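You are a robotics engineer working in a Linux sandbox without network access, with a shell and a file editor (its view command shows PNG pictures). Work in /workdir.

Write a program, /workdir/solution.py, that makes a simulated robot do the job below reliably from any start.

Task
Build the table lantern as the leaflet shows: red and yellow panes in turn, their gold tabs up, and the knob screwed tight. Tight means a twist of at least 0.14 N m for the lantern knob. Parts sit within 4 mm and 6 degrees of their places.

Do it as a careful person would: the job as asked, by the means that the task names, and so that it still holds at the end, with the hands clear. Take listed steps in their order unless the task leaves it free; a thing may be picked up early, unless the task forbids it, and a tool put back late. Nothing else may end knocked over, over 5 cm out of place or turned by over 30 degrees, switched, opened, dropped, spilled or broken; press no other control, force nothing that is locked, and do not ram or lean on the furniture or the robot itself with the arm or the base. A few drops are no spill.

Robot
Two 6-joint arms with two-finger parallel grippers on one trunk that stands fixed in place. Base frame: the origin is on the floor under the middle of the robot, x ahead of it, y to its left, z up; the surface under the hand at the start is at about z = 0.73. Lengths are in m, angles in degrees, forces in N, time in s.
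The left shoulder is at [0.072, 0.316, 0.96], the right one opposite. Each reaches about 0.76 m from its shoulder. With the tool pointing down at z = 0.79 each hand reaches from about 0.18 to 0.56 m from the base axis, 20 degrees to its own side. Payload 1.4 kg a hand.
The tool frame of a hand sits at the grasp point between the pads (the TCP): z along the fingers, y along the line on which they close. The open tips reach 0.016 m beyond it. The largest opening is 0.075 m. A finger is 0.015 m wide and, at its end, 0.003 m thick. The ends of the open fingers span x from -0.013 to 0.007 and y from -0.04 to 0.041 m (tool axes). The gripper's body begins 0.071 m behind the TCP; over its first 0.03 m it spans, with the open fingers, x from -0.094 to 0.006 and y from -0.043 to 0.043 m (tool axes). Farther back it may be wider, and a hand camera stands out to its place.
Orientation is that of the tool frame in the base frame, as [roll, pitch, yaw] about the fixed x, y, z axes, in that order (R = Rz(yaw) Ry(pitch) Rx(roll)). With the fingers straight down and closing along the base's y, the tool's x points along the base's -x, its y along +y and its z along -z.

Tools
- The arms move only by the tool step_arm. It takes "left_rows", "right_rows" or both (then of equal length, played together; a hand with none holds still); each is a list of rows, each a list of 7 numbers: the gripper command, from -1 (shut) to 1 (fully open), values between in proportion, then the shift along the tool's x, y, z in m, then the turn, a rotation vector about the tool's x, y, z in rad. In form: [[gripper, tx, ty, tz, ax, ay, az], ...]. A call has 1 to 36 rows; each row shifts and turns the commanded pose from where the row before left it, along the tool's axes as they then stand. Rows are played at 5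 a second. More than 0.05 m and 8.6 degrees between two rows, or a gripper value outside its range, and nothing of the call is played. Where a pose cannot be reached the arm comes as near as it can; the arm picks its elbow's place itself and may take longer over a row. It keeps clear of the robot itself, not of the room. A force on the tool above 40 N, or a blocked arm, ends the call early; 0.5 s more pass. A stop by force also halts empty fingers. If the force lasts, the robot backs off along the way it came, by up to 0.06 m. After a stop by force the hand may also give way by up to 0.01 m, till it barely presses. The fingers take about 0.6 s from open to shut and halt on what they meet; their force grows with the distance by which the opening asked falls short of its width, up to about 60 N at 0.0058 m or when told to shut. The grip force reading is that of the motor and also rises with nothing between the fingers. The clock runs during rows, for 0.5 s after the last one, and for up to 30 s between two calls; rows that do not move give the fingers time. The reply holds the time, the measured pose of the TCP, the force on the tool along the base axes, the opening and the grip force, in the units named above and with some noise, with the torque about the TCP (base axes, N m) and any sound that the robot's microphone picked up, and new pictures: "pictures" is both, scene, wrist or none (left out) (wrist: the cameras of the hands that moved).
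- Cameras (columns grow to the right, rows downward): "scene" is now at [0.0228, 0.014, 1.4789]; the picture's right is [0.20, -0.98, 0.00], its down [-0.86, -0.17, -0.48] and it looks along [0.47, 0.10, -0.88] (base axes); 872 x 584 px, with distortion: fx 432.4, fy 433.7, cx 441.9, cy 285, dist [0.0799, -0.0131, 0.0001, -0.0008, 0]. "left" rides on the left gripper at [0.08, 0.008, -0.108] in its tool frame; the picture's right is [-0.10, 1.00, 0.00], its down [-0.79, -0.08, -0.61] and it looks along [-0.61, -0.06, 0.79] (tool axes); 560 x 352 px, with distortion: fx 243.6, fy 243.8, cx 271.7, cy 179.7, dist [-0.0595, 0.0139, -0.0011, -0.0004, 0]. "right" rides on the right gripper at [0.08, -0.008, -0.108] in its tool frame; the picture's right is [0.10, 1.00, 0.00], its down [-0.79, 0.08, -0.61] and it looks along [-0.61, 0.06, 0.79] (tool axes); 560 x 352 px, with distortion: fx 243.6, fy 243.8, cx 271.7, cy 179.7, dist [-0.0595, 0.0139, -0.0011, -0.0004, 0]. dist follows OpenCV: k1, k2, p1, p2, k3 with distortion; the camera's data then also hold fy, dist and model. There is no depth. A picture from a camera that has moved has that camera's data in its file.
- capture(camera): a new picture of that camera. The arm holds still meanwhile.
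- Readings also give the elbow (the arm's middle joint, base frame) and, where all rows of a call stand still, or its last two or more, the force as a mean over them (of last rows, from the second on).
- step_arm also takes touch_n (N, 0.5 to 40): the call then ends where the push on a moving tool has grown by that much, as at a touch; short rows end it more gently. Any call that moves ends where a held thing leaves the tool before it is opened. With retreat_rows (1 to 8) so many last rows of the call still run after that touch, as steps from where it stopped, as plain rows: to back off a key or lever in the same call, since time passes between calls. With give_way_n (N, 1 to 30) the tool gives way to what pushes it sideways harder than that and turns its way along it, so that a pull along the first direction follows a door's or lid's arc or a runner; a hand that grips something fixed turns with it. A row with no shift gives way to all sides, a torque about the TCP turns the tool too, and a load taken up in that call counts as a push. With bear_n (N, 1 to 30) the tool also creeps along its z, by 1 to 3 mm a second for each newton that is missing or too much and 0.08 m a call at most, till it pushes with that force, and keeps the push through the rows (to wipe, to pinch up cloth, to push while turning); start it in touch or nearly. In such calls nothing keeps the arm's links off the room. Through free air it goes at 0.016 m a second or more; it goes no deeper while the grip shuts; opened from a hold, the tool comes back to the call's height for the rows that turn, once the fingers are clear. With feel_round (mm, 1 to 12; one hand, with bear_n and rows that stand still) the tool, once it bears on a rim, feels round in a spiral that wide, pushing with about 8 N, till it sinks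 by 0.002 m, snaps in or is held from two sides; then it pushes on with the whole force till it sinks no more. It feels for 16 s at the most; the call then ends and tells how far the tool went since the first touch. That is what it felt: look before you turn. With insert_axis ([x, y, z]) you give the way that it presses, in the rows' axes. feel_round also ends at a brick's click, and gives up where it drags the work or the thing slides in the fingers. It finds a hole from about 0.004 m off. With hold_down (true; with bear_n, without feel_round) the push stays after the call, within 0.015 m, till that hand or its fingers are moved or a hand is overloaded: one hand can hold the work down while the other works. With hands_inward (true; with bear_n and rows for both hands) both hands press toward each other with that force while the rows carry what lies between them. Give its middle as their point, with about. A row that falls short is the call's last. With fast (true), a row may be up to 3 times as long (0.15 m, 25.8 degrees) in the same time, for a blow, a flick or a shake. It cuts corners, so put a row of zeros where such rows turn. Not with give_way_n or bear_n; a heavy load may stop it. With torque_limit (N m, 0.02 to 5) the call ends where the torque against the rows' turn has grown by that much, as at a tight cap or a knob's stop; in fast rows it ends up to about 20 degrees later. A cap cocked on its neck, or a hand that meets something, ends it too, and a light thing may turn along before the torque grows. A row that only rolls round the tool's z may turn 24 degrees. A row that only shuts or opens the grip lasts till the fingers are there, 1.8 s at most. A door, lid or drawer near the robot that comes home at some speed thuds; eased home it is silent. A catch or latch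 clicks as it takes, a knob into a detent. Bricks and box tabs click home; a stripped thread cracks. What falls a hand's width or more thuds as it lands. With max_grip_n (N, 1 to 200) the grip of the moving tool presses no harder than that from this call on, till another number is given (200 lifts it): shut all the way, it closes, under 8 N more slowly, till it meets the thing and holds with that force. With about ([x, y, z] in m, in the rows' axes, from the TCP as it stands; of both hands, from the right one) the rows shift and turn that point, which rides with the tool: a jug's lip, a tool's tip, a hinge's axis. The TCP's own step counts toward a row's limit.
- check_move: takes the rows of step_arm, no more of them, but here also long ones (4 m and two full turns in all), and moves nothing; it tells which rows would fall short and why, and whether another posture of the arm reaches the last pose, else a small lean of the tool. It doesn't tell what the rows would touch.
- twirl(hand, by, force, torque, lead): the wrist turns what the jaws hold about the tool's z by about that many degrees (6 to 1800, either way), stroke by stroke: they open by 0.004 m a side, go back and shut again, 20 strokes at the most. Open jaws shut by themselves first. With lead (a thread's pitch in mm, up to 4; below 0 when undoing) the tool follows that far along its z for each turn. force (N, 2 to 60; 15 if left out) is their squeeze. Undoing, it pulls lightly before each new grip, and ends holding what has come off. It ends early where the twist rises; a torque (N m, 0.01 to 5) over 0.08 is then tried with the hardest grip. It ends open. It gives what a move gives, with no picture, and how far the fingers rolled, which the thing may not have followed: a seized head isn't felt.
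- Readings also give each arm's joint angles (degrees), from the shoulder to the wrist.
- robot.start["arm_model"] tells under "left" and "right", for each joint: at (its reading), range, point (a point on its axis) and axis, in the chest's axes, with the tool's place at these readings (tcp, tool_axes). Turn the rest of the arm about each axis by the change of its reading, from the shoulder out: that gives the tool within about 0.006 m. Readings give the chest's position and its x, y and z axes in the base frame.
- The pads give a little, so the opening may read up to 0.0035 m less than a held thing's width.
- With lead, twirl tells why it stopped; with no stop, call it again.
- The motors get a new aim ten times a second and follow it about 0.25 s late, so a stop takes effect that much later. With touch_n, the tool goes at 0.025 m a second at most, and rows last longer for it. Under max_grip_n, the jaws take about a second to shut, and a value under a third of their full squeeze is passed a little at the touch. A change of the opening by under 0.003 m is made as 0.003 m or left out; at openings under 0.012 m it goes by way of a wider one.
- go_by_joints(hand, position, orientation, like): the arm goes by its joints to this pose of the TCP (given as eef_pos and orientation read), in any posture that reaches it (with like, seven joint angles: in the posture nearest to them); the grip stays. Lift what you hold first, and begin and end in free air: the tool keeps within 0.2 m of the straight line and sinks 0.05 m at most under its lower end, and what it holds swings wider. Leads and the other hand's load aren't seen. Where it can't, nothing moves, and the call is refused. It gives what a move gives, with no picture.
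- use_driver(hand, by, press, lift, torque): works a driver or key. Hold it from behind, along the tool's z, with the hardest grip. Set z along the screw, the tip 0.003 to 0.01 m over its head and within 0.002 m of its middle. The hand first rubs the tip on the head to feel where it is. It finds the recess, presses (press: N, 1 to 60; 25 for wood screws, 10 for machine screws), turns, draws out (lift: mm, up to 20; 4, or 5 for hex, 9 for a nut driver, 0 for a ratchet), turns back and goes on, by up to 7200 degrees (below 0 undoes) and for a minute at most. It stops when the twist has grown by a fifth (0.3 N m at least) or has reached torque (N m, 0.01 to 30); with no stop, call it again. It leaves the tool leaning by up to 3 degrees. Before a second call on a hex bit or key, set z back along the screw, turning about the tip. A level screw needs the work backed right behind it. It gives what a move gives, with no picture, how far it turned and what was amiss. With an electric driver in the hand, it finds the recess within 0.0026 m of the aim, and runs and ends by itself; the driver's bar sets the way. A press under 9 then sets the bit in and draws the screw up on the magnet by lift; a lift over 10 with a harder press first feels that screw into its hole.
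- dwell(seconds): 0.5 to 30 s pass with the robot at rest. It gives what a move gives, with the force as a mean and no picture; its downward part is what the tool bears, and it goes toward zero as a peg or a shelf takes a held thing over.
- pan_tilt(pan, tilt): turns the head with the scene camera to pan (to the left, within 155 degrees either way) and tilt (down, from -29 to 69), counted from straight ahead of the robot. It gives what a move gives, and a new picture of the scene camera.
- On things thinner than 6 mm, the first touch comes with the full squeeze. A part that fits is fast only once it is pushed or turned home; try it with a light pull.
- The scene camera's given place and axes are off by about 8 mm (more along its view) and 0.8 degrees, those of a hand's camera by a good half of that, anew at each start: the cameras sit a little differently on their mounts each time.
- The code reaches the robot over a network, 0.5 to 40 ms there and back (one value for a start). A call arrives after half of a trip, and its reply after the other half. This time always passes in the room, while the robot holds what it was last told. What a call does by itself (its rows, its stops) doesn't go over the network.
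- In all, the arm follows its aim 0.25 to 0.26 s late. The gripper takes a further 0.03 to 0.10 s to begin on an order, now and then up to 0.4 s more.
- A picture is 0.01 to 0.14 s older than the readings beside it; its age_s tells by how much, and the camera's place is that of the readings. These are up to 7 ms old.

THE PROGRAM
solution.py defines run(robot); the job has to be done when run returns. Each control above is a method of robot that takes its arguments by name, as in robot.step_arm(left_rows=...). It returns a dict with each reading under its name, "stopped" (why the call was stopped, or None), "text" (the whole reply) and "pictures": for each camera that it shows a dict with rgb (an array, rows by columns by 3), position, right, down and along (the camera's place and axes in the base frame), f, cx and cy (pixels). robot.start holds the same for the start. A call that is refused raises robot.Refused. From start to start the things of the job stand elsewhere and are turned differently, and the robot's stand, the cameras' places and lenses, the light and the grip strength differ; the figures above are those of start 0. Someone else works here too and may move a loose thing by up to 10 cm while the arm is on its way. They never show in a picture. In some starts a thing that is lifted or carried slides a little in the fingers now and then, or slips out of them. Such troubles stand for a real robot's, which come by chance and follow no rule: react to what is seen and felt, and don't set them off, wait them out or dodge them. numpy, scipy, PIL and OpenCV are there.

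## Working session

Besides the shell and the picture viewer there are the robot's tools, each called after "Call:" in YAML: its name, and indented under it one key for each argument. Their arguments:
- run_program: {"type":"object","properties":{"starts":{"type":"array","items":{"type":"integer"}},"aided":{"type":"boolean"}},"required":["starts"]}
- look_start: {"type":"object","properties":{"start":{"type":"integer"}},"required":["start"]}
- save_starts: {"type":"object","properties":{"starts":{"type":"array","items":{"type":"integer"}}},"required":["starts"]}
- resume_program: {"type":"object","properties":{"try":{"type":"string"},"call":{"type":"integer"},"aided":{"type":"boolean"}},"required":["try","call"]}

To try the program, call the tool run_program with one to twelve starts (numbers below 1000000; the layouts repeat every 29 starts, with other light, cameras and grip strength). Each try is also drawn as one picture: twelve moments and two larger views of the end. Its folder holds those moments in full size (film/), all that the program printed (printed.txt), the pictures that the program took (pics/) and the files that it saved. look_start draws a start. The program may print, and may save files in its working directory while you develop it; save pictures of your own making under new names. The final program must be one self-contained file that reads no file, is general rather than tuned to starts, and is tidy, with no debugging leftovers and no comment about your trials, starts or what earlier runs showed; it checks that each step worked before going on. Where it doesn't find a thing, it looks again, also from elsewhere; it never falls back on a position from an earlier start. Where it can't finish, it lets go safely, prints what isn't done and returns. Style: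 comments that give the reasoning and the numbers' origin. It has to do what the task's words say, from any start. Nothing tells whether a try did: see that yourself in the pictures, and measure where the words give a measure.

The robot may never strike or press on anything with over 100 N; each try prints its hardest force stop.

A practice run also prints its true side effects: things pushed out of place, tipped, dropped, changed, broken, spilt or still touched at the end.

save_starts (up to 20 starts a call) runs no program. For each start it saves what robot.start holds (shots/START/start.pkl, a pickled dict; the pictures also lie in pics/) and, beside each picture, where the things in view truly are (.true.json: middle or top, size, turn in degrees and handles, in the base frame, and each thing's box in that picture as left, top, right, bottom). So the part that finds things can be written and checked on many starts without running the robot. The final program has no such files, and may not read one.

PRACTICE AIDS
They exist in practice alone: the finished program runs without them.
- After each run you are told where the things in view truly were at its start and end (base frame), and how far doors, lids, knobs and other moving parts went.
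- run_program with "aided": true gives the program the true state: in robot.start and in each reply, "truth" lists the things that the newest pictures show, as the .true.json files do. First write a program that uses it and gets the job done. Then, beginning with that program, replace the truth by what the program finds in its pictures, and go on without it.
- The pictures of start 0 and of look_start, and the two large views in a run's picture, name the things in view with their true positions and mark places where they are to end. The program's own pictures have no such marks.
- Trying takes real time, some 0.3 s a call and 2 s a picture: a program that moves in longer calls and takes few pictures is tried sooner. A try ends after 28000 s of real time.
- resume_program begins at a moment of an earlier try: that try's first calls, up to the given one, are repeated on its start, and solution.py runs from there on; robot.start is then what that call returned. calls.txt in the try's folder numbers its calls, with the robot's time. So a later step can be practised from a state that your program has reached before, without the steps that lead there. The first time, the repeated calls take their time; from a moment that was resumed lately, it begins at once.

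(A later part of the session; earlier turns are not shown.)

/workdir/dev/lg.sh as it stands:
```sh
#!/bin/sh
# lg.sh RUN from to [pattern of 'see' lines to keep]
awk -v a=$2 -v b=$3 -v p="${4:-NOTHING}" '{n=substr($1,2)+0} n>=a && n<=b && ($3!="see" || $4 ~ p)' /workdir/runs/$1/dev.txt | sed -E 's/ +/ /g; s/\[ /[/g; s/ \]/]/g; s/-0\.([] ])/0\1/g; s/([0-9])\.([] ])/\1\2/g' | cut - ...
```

View /workdir/view/ov.png

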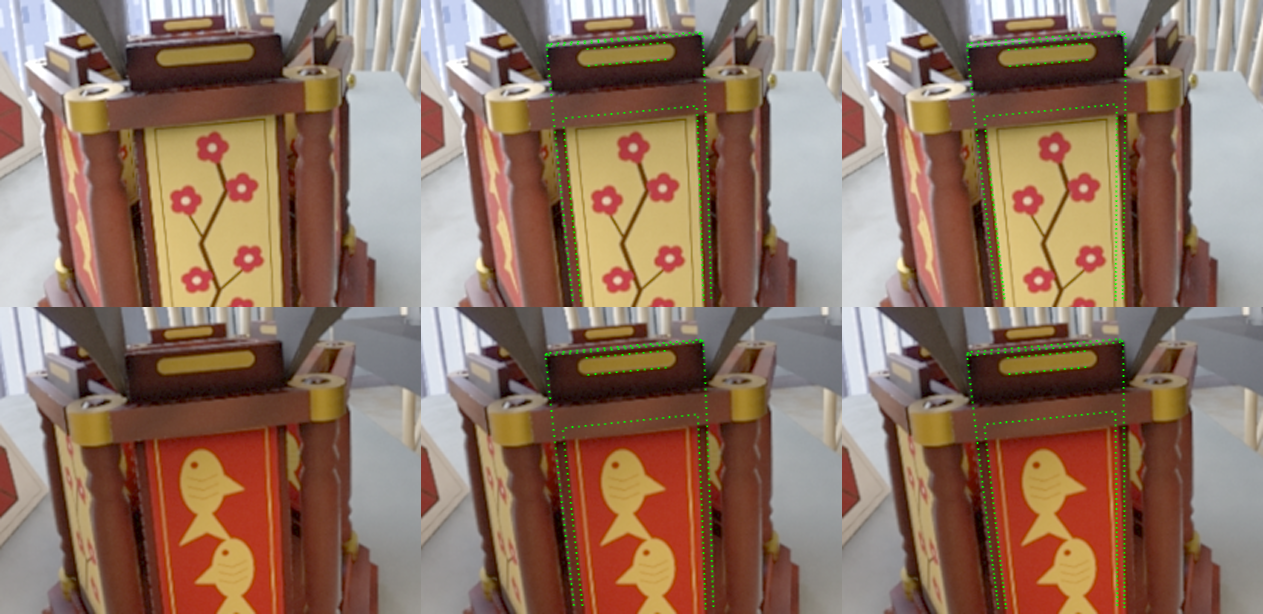

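```bash
cd /workdir/dev; export OMP_NUM_THREADS=1 OPENBLAS_NUM_THREADS=1; W=175 ./lg.sh 042_start155 545 556 "pane" | grep -v "> sink"; echo;  W=220 ./lg.sh 030_start10 418 440 "pane" | grep -v "> sink"; echo; echo "cases with a second sink after a successful one:"; grep -H "< sink True" ../runs/0{30,32,33,34,36,40,42}_*/dev.txt | sed -E 's/ +/ /g; s/\[ /[/g; s#../runs/##; s#/dev.txt##' | awk '{y=$8+0; x=$7; gsub(/\[/,"",x); if (y>4||y<-4||x+0>4||x+0<-4) print}' | cut -c1-110; S=2 C=3 RAW=1 BOX="(150,0,430,260)" python3 ov.py 042_start155 499 524 547
```

```text
[545 930s] line to [377.4 142.8 914.6] miss [0.5 -0.4 1.4 -0.1 0 -0.1] F [0 0 3] w 0.3 gap 59.2
[545 930s] < sink True rel [-0.2 0.8 5.9 0.1 0 -0.1]
[548 930s] see pane5 True r#546 0.77/34 l#547 0.52/512 r#546 0.57/43 l#547 0.65/550 d [2.1 -4.8 0.2 -1.7 -0.8 -0.3] 
[548 930s] > let_go left
[551 935s] line to [378.1 142.3 946.1] miss [-0.5 0.2 -0.4 -0.1 0 0] F [0 0 -3] w 0.0 gap 72.4
[554 935s] see pane5 True r#552 0.78/131 l#553 0.69/419 r#552 0.81/124 l#553 0.68/422 d [-0.5 -0.3 0.1 0.2 -0.2 -0.1] 
[554 935s] < insert None rel [0.6 0.1 0.1 -0.1 0.2 -0.1]
[554 935s] CHECKPOINT 554 cpu 249
[554 935s] > right_posts
[554 935s] > check_posts
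[554 935s] > watch left [408.5 70.5 819.6] 0.5236 0
[556 940s] < watch True q [-2 2 123 38 46 65] d 0.28

[419 720s] see pane3 True r#417 0.85/349 l#418 0.76/768 s#419 0.60/110 r#417 0.93/346 l#418 0.83/768 s#419 0.58/109 d [0 0.1 0.1 0 0 0.1] | est-true [1.4 -13.8 0.3]
[422 725s] settle [1.8 -0.2 -3.5] -> [0 -0.3 0.4] max 0.4 in 3
[424 728s] line to [379.2 142.3 1037.2] miss [0.4 -0.5 1.7 0.1 0.1 0.1] F [4 0 2] w 0.3 gap 59.6
[425 730s] line to [379.2 142.3 1016.9] miss [0.3 -0.3 1.5 0.1 -0.1 -0.1] F [5 -1 3] w 0.3 gap 59.6
[426 733s] line to [379.2 142.3 978.3] miss [-0.9 -0.3 1.3 0 -0.1 0] F [4 -1 2] w 0.3 gap 59.6
[427 736s] line to [379.2 142.3 939.6] miss [0.8 0.3 0.3 0 -0.1 0.2] F [0 0 2] w 0.3 gap 59.2
[428 738s] line to [379.2 142.3 925.8] miss [0.5 0.2 1.7 0 0 0] F [0 -1 2] w 0.3 gap 59.2
[429 740s] line to [379.2 142.3 921.5] miss [0.4 -0.4 2.1 0 0.1 0] F [0 1 2] w 0.3 gap 59.2
[430 741s] line to [379.2 142.3 917.6] miss [0 -0.1 0.4 0.1 0.2 0] F [2 0 2] w 0.3 gap 59.2
[431 742s] line to [379.2 142.3 913.3] miss [-0.1 -0.1 2.1 0 0.1 0] F [1 0 4] w 0.3 gap 59.2
[431 742s] < sink True rel [0.4 0 5.6 0 -0.1 0]
[434 742s] see pane3 True l#433 0.43/636 l#433 0.58/611 d [6.1 -13.7 -3.8 -6.2 -2.8 -0.1] | est-true [3 -18.7 1.9]
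[434 742s] < sink True rel [1.1 14.6 2.1 6.8 -0.1 -0.2]
[437 742s] see pane3 True r#435 0.50/25 l#436 0.60/622 r#435 0.54/39 l#436 0.79/648 d [-5.7 12.3 -3.6 6.2 2.8 -0.4] | est-true [1.1 -14.7 -1.2]
[437 742s] > let_go left
[440 751s] line to [379.4 141.9 945.5] miss [-0.5 0.4 -0.1 0.1 0.1 0] F [0 1 -3] w 0.0 gap 72.0

cases with a second sink after a successful one:
030_start10:[434 742s] < sink True rel [1.1 14.6 2.1 6.8 -0.1 -0.2]
033_start77:[613 1052s] < sink True rel [-4.8 0.3 0.6 0.1 1.5 0.1]
034_start39:[574 953s] < sink True rel [-1.9 5.9 7. 1.1 0.3 -0. ]
040_start100:[525 969s] < sink True rel [-0.5 5. 9.5 1. 0.1 0.1]
040_start43:[961 1643s] < sink True rel [0.5 -4.3 2.1 -0.7 -0. 0.3]
040_start43:[1127 1899s] < sink True rel [-0.8 -6.6 2.4 -1.8 0.1 -0.1]
040_start59:[483 904s] < sink True rel [1.5 -6.7 7.8 -1.3 -0.2 -0.2]
042_start146:[468 855s] < sink True rel [-1.2 17.9 5.8 5.7 0.3 0.1]
042_start146:[494 896s] < sink True rel [0. 6.7 7.8 1.1 0.1 -0.2]
042_start150:[428 775s] < sink True rel [4.3 -0.2 6.9 -0. -0.7 0.2]
042_start155:[500 860s] < sink True rel [-0.3 18.1 6.2 7.3 0.2 0.3]
042_start155:[525 896s] < sink True rel [0.5 16.9 6.5 7.1 -0.2 0.2]
```

View /workdir/view/ov.png

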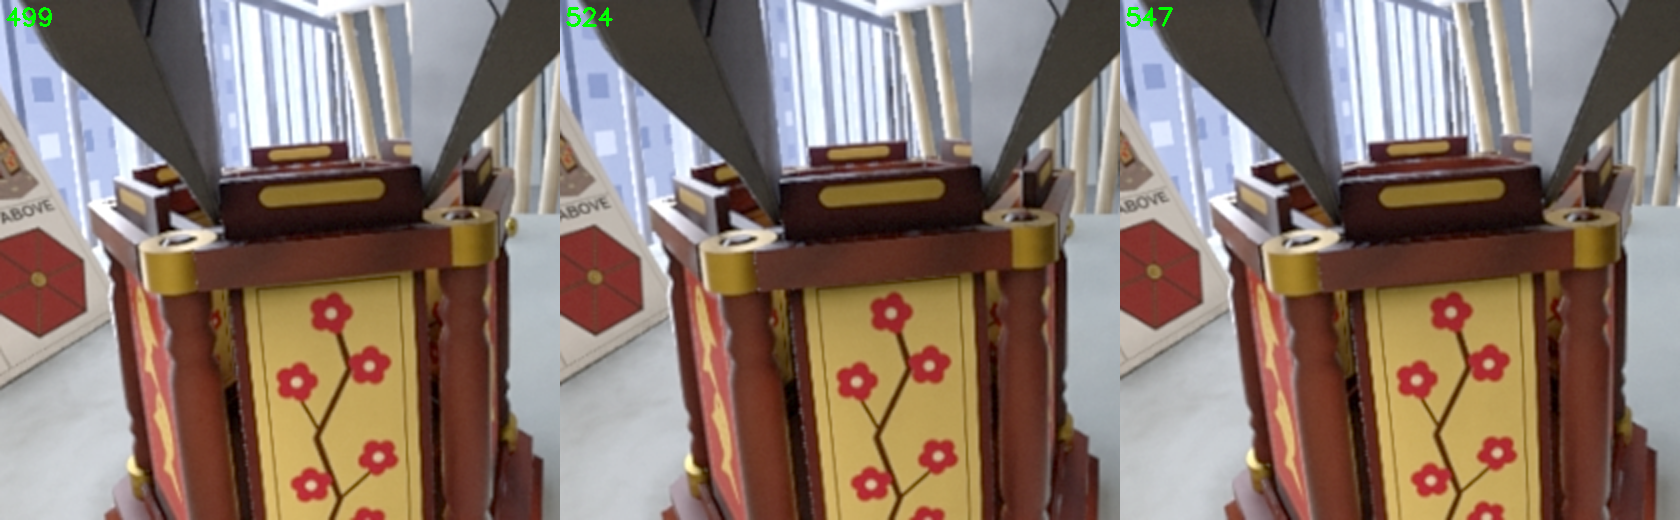

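```bash
cd /workdir; ls; ls src; wc -l src/*; cat build.sh; ls runs | tail -30; diff -r src src_v10
```

```text
build.sh
dev
pics
runs
shots
solution.py
src
src_v1
src_v10
src_v2
src_v3
src_v4
src_v5
src_v6
src_v7
src_v8
src_v9
start0
view
a_head.py
b_shape.py
c_parts.py
d_view.py
e_a_kin.py
e_parts_how.py
f_belief.py
g_arm.py
h_eyes.py
i_moves.py
j_hands.py
k_job.py
   114 src/a_head.py
   142 src/b_shape.py
   200 src/c_parts.py
   195 src/d_view.py
    73 src/e_a_kin.py
    92 src/e_parts_how.py
   176 src/f_belief.py
   119 src/g_arm.py
   296 src/h_eyes.py
   312 src/i_moves.py
   279 src/j_hands.py
   439 src/k_job.py
  2437 total
#!/bin/sh
# build.sh            -> final solution.py ; build.sh EXP -> with dev hooks and dev/EXP.py
cd /workdir
if [ -z "$1" ]; then cat src/*.py > solution.py; else cat src/*.py dev/hooks.py $(for e in "$@"; do echo dev/$e.py; done) > solution.py; fi
python3 -c "import ast;ast.parse(open('solution.py').read())" && wc -l solution.py
036_start65
036_start68
037_start50
038_start50
039_start56
040_start100
040_start104
040_start122
040_start33
040_start43
040_start47
040_start48
040_start54
040_start59
040_start79
040_start87
040_start96
041_start43
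042_start145
042_start146
042_start147
042_start148
042_start149
042_start150
042_start151
042_start152
042_start153
042_start154
042_start155
042_start156
diff -r src/e_parts_how.py src_v10/e_parts_how.py
42,44c42,44
< def lying(height, middle, up=X, dip=0):
<     """A part on its side, with the axis `up` upward, its middle over the origin and its top dipped (degrees)."""
<     turn = rot(dip * DEG * Y) @ np.array([Z, np.cross(up, Z), up])
---
> def lying(height, middle, up=X):
>     """A part on its side, with the axis `up` upward and its middle over the origin."""
>     turn = np.array([Z, np.cross(up, Z), up])
80,81c80,81
<     # leans away from that, or takes it by its slim finial. After a fall it may lie tipped onto the finial.
<     'knob': Kind(knob_shape(), 0, [lying(14, 18), EYE, lying(11.6, 18, dip=27)], 0.5, 0.3, 40 * MM,
---
>     # leans away from that, or takes it by its slim finial.
>     'knob': Kind(knob_shape(), 0, [lying(14, 18), EYE], 0.5, 0.3, 40 * MM,
diff -r src/h_eyes.py src_v10/h_eyes.py
37,44c37,47
<     def headings(self, rest):
<         """A way to lie on the table, turned in steps of some 8 mm at its ends, nearest to how it lay."""
<         upright = tilt_of(rest) < 1 * DEG
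<         period = self.kind.period * DEG if upright else 2 * np.pi
<         radius = np.linalg.norm(apply(rest, self.shape.corners)[:, :2], axis=1).max()
<         count = int(period * np.clip(radius, 0.025, 0.14) / (8 * MM)) + 1
<         return [pose(turn=(upright * yaw_of(self.world()) + period * ((k + 0.5) / count - 0.5)) * Z) @ rest
<                 for k in range(count)]
---
>     def rests(self):
>         """Its ways to lie on the table, turned in steps of some 6 mm at its ends, nearest to how it lay."""
>         poses = []
>         for rest in self.kind.rests:
>             upright = tilt_of(rest) < 1 * DEG
>             period = self.kind.period * DEG if upright else 2 * np.pi
>             radius = np.linalg.norm(apply(rest, self.shape.corners)[:, :2], axis=1).max()
>             count = int(period * np.clip(radius, 0.025, 0.14) / (8 * MM)) + 1
>             poses += [pose(turn=(upright * yaw_of(self.world()) + period * ((k + 0.5) / count - 0.5)) * Z) @ rest
>                       for k in range(count)]
>         return poses
259c262
<         poses = [T for rest in thing.kind.rests for T in search.poses(shape, thing.headings(rest))]
---
>         poses = search.poses(shape, thing.rests())
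diff -r src/k_job.py src_v10/k_job.py
160c160
<         for rest in part.kind.rests[:2]:        # a third is too shaky to be set down in
---
>         for rest in part.kind.rests:
198,199c198,199
<         """Which end of a lying part is which, and how the small knob lies, shows only from near."""
<         if (tilt_of(part.world()) > 45 * DEG or part is self.knob) and not part.parent:
---
>         """Which end of a lying part is which shows only from near."""
>         if tilt_of(part.world()) > 45 * DEG and not part.parent:
```

```bash
cd /workdir; cat src/a_head.py src/b_shape.py src/c_parts.py
```

```text
"""Builds the table lantern: candle, six posts, crown, six panes in turn, roof and knob.

The arms' readings are off by far more than the parts' fits allow, so the cameras guide every move. Edge models
of the parts are matched to the pictures, and one filter learns from them where the parts, the cameras and the
arms truly are. One hand takes and fits a part while the other looks on from the side. A step counts as done
only when the pictures show it; otherwise the robot looks everything over and tries again.

Poses are 4 x 4 matrices; lengths are in m and angles in radians unless a comment says otherwise.
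"""
import itertools
from collections import namedtuple
from functools import lru_cache

import cv2
import numpy as np
from scipy.spatial import ConvexHull, cKDTree
from scipy.spatial.transform import Rotation

MM = 0.001
DEG = np.pi / 180
EYE = np.eye(4)
X, Y, Z = np.eye(3)


# ---------------------------------------------------------------- rigid motions

def rot(vector):
    """Rotation matrix of a rotation vector (Rodrigues)."""
    return cv2.Rodrigues(np.asarray(vector, float))[0]


def rotvec(matrix):
    return Rotation.from_matrix(matrix[:3, :3]).as_rotvec()


def pose(place=(0, 0, 0), turn=None):
    """4 x 4 pose from a place and a rotation (matrix or rotation vector)."""
    T = np.eye(4)
    T[:3, 3] = place
    if turn is not None:
        T[:3, :3] = turn if np.ndim(turn) == 2 else rot(turn)
    return T


def inv(T):
    return pose(-T[:3, :3].T @ T[:3, 3], T[:3, :3].T)


def apply(T, points):
    return np.asarray(points) @ T[:3, :3].T + T[:3, 3]


def nudge(T, step):
    """T shifted and turned by a small step given in its own axes."""
    return T @ pose(step[:3], step[3:])


def step_between(A, B):
    """The step, in A's axes, that nudges A to B."""
    D = inv(A) @ B
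    return np.r_[D[:3, 3], rotvec(D)]


def adjoint(T):
    """Takes a small step in T's axes to the same motion in the outer axes."""
    R = T[:3, :3]
    return np.block([[R, np.cross(T[:3, 3], R.T).T], [0 * R, R]])


def spread(shift, turn):
    """Standard deviations of a pose from mm and degrees (one number or three each)."""
    return np.r_[np.ones(3) * shift * MM, np.ones(3) * turn * DEG]


def doubt(shift, turn, at=EYE):
    """Covariance of a pose that is off by so many mm and degrees in the frame `at`."""
    root = adjoint(at) * spread(shift, turn)
    return root @ root.T


def raised(T, height):
    return pose(height * Z) @ T


def backed(tools, height):
    """Tool poses (... x 4 x 4) raised in the plane between the jaws, which so keep clear of what they straddle."""
    tools, across = tools.copy(), tools[..., :3, 1]
    tools[..., :3, 3] += height * (Z - across * across[..., 2:])
    return tools


def spins(count):
    return np.array([pose(turn=2 * np.pi * k / count * Z) for k in range(count)])


def gap_between(A, B):
    """Shift and turn, in the outer axes, that take pose A to pose B."""
    return np.r_[B[:3, 3] - A[:3, 3], rotvec(B[:3, :3] @ A[:3, :3].T)]


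def unit(v):
    return v / np.linalg.norm(v, axis=-1, keepdims=True)


def heading(angle):
    return np.array([np.cos(angle), np.sin(angle), 0.0])


def yaw_of(T):
    return np.arctan2(T[1, 0], T[0, 0])


def tilt_of(T):
    return np.arccos(np.clip(T[2, 2], -1, 1))


# ---------------------------------------------------------------- shapes

class Shape:
    """A rigid thing: the edges that show in a picture, and convex solids that hide and collide."""

    SPACING = 2.5 * MM      # between edge points: 2 to 4 pixels in a hand camera

    def __init__(self):
        self.points = np.zeros((0, 3))
        self.tangents = np.zeros((0, 3))
        self.faces = np.zeros((0, 3))       # for a marking, the normal of the face that it is on
        self.lathes = []
        self.planes = np.zeros((0, 4))
        self.first_plane = []
        self.solids = []
        self.corners = np.zeros((0, 3))
        self.skin = np.zeros((0, 3))

    def add_edges(self, points, tangents, at, face=0 * Z):
        self.points = np.vstack([self.points, apply(at, points)])
        self.tangents = np.vstack([self.tangents, tangents @ at[:3, :3].T])
        self.faces = np.vstack([self.faces, np.tile(at[:3, :3] @ face, (len(points), 1))])

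    def line(self, a, b, at=EYE, face=0 * Z):
        a, b = np.asarray(a, float), np.asarray(b, float)
        count = max(1, int(np.linalg.norm(b - a) / self.SPACING))
        share = (np.arange(count)[:, None] + 0.5) / count
        self.add_edges(a + share * (b - a), np.tile(unit(b - a), (count, 1)), at, face)

    def loop(self, corners, at=EYE, face=0 * Z):
        for a, b in zip(corners, np.roll(corners, -1, axis=0)):
            self.line(a, b, at, face)

    def circle(self, radius, z, at=EYE):
        angle = np.linspace(0, 2 * np.pi, max(12, int(2 * np.pi * radius / self.SPACING)), endpoint=False)
        c, s = np.cos(angle), np.sin(angle)
        self.add_edges(np.c_[radius * c, radius * s, z + 0 * c], np.c_[-s, c, 0 * c], at)

    def solid(self, corners, at=EYE):
        corners = apply(at, corners)
        hull = ConvexHull(corners)
        planes = np.unique(hull.equations.round(6), axis=0)
        self.first_plane.append(len(self.planes))
        self.planes = np.vstack([self.planes, planes])
        self.solids.append(corners)
        self.corners = np.vstack(self.solids)
        # Points all over the surface, one to a cell of 6 mm, stand for the solid as an obstacle.
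        shares = np.array([(i, j, 24 - i - j) for i in range(25) for j in range(25 - i)]) / 24
        points = np.vstack([corners, *(shares @ corners[hull.simplices])])
        self.skin = np.vstack([self.skin, points[np.unique(points // (6 * MM), axis=0, return_index=True)[1]]])

    def prism(self, outline, z0, z1, at=EYE, edges=True):
        low, high = (np.c_[outline, np.full(len(outline), z)] for z in (z0, z1))
        self.solid(np.vstack([low, high]), at)
        if edges:
            self.loop(low, at)
            self.loop(high, at)
            for a, b in zip(low, high):
                self.line(a, b, at)

    def lathe(self, profile, at=EYE, solid=True):
        """A convex turned body from (radius, z) pairs; its outline depends on the view."""
        if solid:
            self.solid(np.vstack([np.c_[polygon(r, 10), np.full(10, z)] for r, z in profile]), at)
        for (r0, z0), (r1, z1) in zip(profile, profile[1:]):
            count = max(1, int(np.hypot(r1 - r0, z1 - z0) / self.SPACING))
            share = (np.arange(count) + 0.5) / count
            self.lathes.append((at, r0 + share * (r1 - r0), z0 + share * (z1 - z0), (r1 - r0) / (z1 - z0)))

    def edges(self, eye):
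        """All edge points and their tangents as seen from a place in the shape's own frame."""
        # At a grazing view, markings crowd so that they would be mistaken for the face's own edges.
        plain = (unit(eye - self.points) * self.faces).sum(axis=1) >= 0.3 * np.linalg.norm(self.faces, axis=1)
        points, tangents = [self.points[plain]], [self.tangents[plain]]
        for at, r, z, slope in self.lathes:
            e = apply(inv(at), eye)
            # On the outline the surface normal (cos a, sin a, -slope) is square to the line of sight.
            cosine = (r + slope * (e[2] - z)) / max(np.hypot(e[0], e[1]), 1e-6)
            ok = np.abs(cosine) < 1
            for side in (-1, 1):
                a = np.arctan2(e[1], e[0]) + side * np.arccos(cosine[ok])
                c, s = np.cos(a), np.sin(a)
                points.append(apply(at, np.c_[r[ok] * c, r[ok] * s, z[ok]]))
                tangents.append(unit(np.c_[slope * c, slope * s, 1 + 0 * c]) @ at[:3, :3].T)
        return np.vstack(points), np.vstack(tangents)

    def hides(self, points, eye, grow):
        """Which of the lines from the points to the eye pass through the shape, grown by so much."""
        if not self.first_plane:
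            return np.zeros(len(points), bool)
        normals, offsets = self.planes[:, :3], self.planes[:, 3] - grow
        start = (points @ normals.T + offsets).astype(np.float32)
        change = (normals @ eye + offsets).astype(np.float32) - start
        crossing = -start / np.where(np.abs(change) < 1e-9, 1e-9, change)
        enter = np.maximum.reduceat(np.where(change < 0, crossing, 0), self.first_plane, axis=1)
        leave = np.minimum.reduceat(np.where(change >= 0, crossing, 1), self.first_plane, axis=1)
        return (np.maximum(enter, 0) < np.minimum(leave, 1)).any(axis=1)

    def distance(self, points):
        """A lower bound of each point's distance from the shape; below 0 inside it."""
        heights = points @ self.planes[:, :3].T + self.planes[:, 3]
        return np.maximum.reduceat(heights, self.first_plane, axis=1).min(axis=1)


class Group:
    """Several shapes, as (shape, pose) pairs, that are matched to a picture as one."""

    def __init__(self, members):
        self.members = members
        self.skin = np.vstack([apply(T, shape.skin) for shape, T in members])

    def edges(self, eye):
        each = [(T, *shape.edges(apply(inv(T), eye))) for shape, T in self.members]
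        return (np.vstack([apply(T, points) for T, points, _ in each]),
                np.vstack([tangents @ T[:3, :3].T for T, _, tangents in each]))

    def hides(self, points, eye, grow):
        hidden = np.zeros(len(points), bool)
        for shape, T in self.members:
            hidden[~hidden] = shape.hides(apply(inv(T), points[~hidden]), apply(inv(T), eye), grow)
        return hidden


def nearest(bodies, points, least):
    """The distance between (shape, pose) pairs and points, up to `least`."""
    for shape, T in bodies:
        corners = apply(T, shape.corners)
        near = points[((points > corners.min(axis=0) - least) & (points < corners.max(axis=0) + least)).all(axis=1)]
        if len(near):
            least = min(least, shape.distance(apply(inv(T), near)).min())
    return least


def polygon(radius, count=6):
    angle = np.arange(count) * 2 * np.pi / count
    return radius * np.c_[np.cos(angle), np.sin(angle)]


def rectangle(length, width):
    return np.array([[1, 1], [-1, 1], [-1, -1], [1, -1]]) * [length / 2, width / 2]


# ---------------------------------------------------------------- the parts
# Sizes are in mm, measured in calibrated pictures. Each part's frame has z up from its bottom;
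# the hexagons have a corner on x.

TABLE, JAW_SPAN = 0.73, 0.075
TABLE_SIZE = np.array([0.7, 1.19])
SOCKETS = [pose(85 * MM * heading(k * 60 * DEG)) for k in range(6)]
# A slot's y points outward, as a pane's does, and its x along the side.
SLOTS = [pose(73.6 * MM * heading((k * 60 + 30) * DEG), (k - 1) * 60 * DEG * Z) for k in range(6)]
COLLARS = [pose(np.array([55 * i, 27 * j, 20]) * MM) for i in (-1, 0, 1) for j in (-1, 1)]
BAYS = [pose(np.array([0, 50 * i - 125, 14]) * MM) for i in range(6)]
# The heights of the foot's floor and of the crown's seat over the table, and a pane's own height.
FLOOR, CROWN, PANE = np.array([26, 155, 153]) * MM


def mm(*values):
    return np.array(values, float) * MM


def add_rails(shape, profile, edges):
    """The pair of rails on each side of a hexagon, from (distance to the slot's middle, z) pairs."""
    for at in SLOTS:
        for side in (-1, 1):
            shape.solid(mm(*[(x, side * y, z) for y, z in profile for x in (-35, 35)]), at)
            for y, z in edges:
                shape.line(mm(-31, side * y, z), mm(31, side * y, z), at)


def foot_shape():
    shape = Shape()
    shape.prism(polygon(112 * MM), 2.3 * MM, 11.8 * MM)
    shape.prism(polygon(106.1 * MM), 16.5 * MM, 26.2 * MM)
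    for radius, top, at in [(24.7, 38, EYE)] + [(11.1, 40, at) for at in SOCKETS]:
        shape.lathe(mm((radius, 26.2), (radius, top)), at)
        shape.circle(radius * MM, top * MM, at)
    add_rails(shape, [(3, 26.2), (3, 35.3), (5.8, 37.3), (8.3, 37.3), (8.3, 26.2)],
              [(5.8, 37.3), (8.3, 37.3), (8.3, 26.2)])
    return shape


def crown_shape():
    shape = Shape()
    for at in SOCKETS:
        shape.lathe(mm((11.1, 0), (11.1, 11.7)), at)
        for radius, z in mm((11.1, 0), (11.1, 11.7), (5.1, 11.7)):
            shape.circle(radius, z, at)
    add_rails(shape, [(3.2, 0), (3.2, 9.7), (5, 11.7), (11, 11.7), (11, 0)], [(3.2, 0), (5, 11.7), (11, 11.7), (11, 0)])
    return shape


def candle_shape():
    shape = Shape()
    shape.lathe(mm((17.7, 0), (18.8, 2), (18.8, 68), (17.7, 70)))
    shape.circle(18.3 * MM, 0.7 * MM)
    shape.circle(18.3 * MM, 69.5 * MM)
    shape.lathe(mm((2, 74), (5, 81), (1, 94)))
    return shape


def post_shape():
    shape = Shape()
    for radius, low, high in [(4.5, 1, 13), (7.5, 13, 22), (7.5, 42, 99), (7.5, 119, 128), (4.5, 128, 140)]:
        shape.lathe(mm((radius, low), (radius, high)))
    for radius, z in mm((3.8, 0), (7.5, 13), (7.5, 128), (3.8, 141)):
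        shape.circle(radius, z)
    shape.prism(polygon(6.5 * MM, 8), 13 * MM, 128 * MM, edges=False)
    return shape


def stand_shape():
    shape = Shape()
    shape.prism(rectangle(150 * MM, 95 * MM), 0, 17 * MM)
    for at in COLLARS:
        shape.lathe(mm((10.7, -3), (10.7, 14)), at)
        shape.circle(10.7 * MM, 14 * MM, at)
    return shape


def pane_shape():
    shape = Shape()
    shape.prism(rectangle(59.6 * MM, 5 * MM), 0, PANE)
    for y in (-2.5, 2.5):
        shape.loop(mm((-26.3, y, 14.5), (26.3, y, 14.5), (26.3, y, 124.5), (-26.3, y, 124.5)), face=np.sign(y) * Y)
        for z in (144.3, 150.7):
            shape.line(mm(-16, y, z), mm(16, y, z), face=np.sign(y) * Y)
    return shape


def ground_shape():
    """The rim of a pane's picture, where only the ground colour shows."""
    shape = Shape()
    shape.prism(rectangle(59.6 * MM, 5 * MM), 0, PANE, edges=False)
    for y in (-2.5, 2.5):
        shape.loop(mm((-22, y, 20), (22, y, 20), (22, y, 119), (-22, y, 119)), face=np.sign(y) * Y)
    return shape


def rack_shape():
    shape = Shape()
    shape.prism(rectangle(84 * MM, 284 * MM), 0, 12.4 * MM)
    for at in BAYS:
        for y in (-5, 5):
            shape.prism(rectangle(73 * MM, 4 * MM), 0, 23 * MM, at @ pose(mm(0, y, 0)))
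    return shape


def roof_shape(whole=True):
    """Not whole: only the boss and its stud count in a picture."""
    shape = Shape()
    for radius, low, high in mm((70.3, 0, 8.2), (79, 8.2, 23.3), (108, 23.3, 27.1)):
        shape.prism(polygon(radius), low, high, edges=whole)
    ridge = mm((107.2, 27.2), (73.6, 34.1), (44.4, 45.7), (17.7, 64.3))
    for (r0, z0), (r1, z1) in zip(ridge, ridge[1:]):
        shape.solid(np.vstack([np.c_[polygon(r), np.full(6, z - MM)] for r, z in ((r0, z0), (r1, z1))]))
        for corner in spins(6) if whole else []:
            rod = corner @ pose([r0, 0, z0], np.arctan2(r1 - r0, z1 - z0) * Y)
            shape.lathe([(1.8 * MM, 0), (1.8 * MM, np.hypot(r1 - r0, z1 - z0))], rod, solid=False)
    shape.lathe(mm((14.7, 64.5), (14.7, 86.5)))
    shape.circle(14.7 * MM, 64.5 * MM)
    shape.circle(14.7 * MM, 86.5 * MM)
    shape.lathe(mm((2.7, 86.5), (2.7, 97), (1.7, 99)))
    return shape


def knob_shape():
    shape = Shape()
    shape.lathe(mm((14, 0), (14, 16), (5.7, 21.4)))
    shape.lathe(mm((5.7, 21.4), (8.3, 27.2), (2.6, 36.5)))
    for radius, z in mm((14, 0), (14, 16), (2.6, 36.5)):
        shape.circle(radius, z)
    return shape


def leaflet_shape():
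    """An A3 board that leans back, with the edges of its title and of the hexagon printed on it."""
    shape, board = Shape(), pose(turn=31 * DEG * Y)
    shape.loop(mm((0, 212, 0), (0, -212, 0), (0, -212, 301), (0, 212, 301)), board)
    shape.loop(np.c_[np.zeros(6), polygon(55 * MM) + mm(-142, 63)], board)
    for z in (277, 294):
        shape.line(mm(0, 198, z), mm(0, -34, z), board)
    for y, z in itertools.product(np.arange(-159, 160, 106), (50, 150, 251)):
        shape.prism(rectangle(6 * MM, 106 * MM), -50 * MM, 50 * MM, board @ pose(mm(3.5, y, z)), edges=False)
    return shape


def table_shape():
    """The far edge and the two sides; the near edge may lie under the robot's platform."""
    shape, corners = Shape(), np.c_[rectangle(*TABLE_SIZE), np.zeros(4)]
    for a, b in ((1, 0), (0, 3), (3, 2)):
        shape.line(corners[a], corners[b])
    return shape


@lru_cache(maxsize=None)
def jaw_shape(gap):
    """Fingers and gripper body in the tool's frame, at an opening in mm."""
    shape = Shape()
    for side in (-1, 1):
        def corners(*points):
            return mm(*[(x, side * (gap / 2 + y), z) for x, y, z in points])

        # Cross-sections: z, the far edge's x, the pad's y, the back's y. The near face is at x = 6.
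        sections = [(15, -7, -0.6, 2.9), (-12.3, -31, 0.9, 7.3), (-50, -66, 3, 23.1), (-66, -80, 4, 27)]
        for pair in zip(sections, sections[1:]):
            shape.solid(corners(*[(x, y, z) for z, far, pad, back in pair for x in (6, far) for y in (pad, back)]))
        lines = [((6, 2.85, 12.8), (6, 7.3, -12.3)), ((6, 7.3, -12.3), (6, 23.1, -50))]
        if gap > 30:
            lines += [((-6.8, -0.58, 12.8), (-47, 2.1, -30)), ((6, -0.58, 12.8), (6, 3, -50))]
        for line in lines:
            shape.line(*corners(*line))
    shape.solid(mm(*[(x, y, z) for x in (-94, 7) for y in (-52, 52) for z in (-65, -100)]))
    return shape


def wrist_shape():
    """The gripper's motor and the hand camera on its stalk, in the tool's frame."""
    shape = Shape()
    shape.prism(polygon(40 * MM, 8), -200 * MM, -100 * MM, pose(mm(-44, 0, 0)), edges=False)
    shape.prism(rectangle(34 * MM, 48 * MM), -28 * MM, 3 * MM, pose(mm(80, 0, -108), -37.6 * DEG * Y), edges=False)
    shape.solid(mm(*[(x, y, z) for x in (-10, 85) for y in (-15, 15) for z in (-115, -145)]))
    return shape


def link_shape(length, near, far):
    """A link along z; it stands out by `near` on the inside of the arm's bend and by `far` outside."""
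    shape = Shape()
    shape.solid(mm(*[(x, y, z) for x in (near, -far) for y in (-38, 38) for z in (-35, length + 35)]))
    return shape


def trunk_shape():
    """The robot's own platform and the pole of its head, in the room's frame."""
    shape = Shape()
    for y in np.arange(-387, 388, 86):
        shape.prism(rectangle(130 * MM, 86 * MM), 0.77, 0.872, pose(mm(97, y, 0)), edges=False)
    for z in np.arange(0.87, 1.5, 0.1):
        shape.prism(polygon(36 * MM, 8), z, z + 0.1, pose(mm(-55, 0, 0)), edges=False)
    return shape
```

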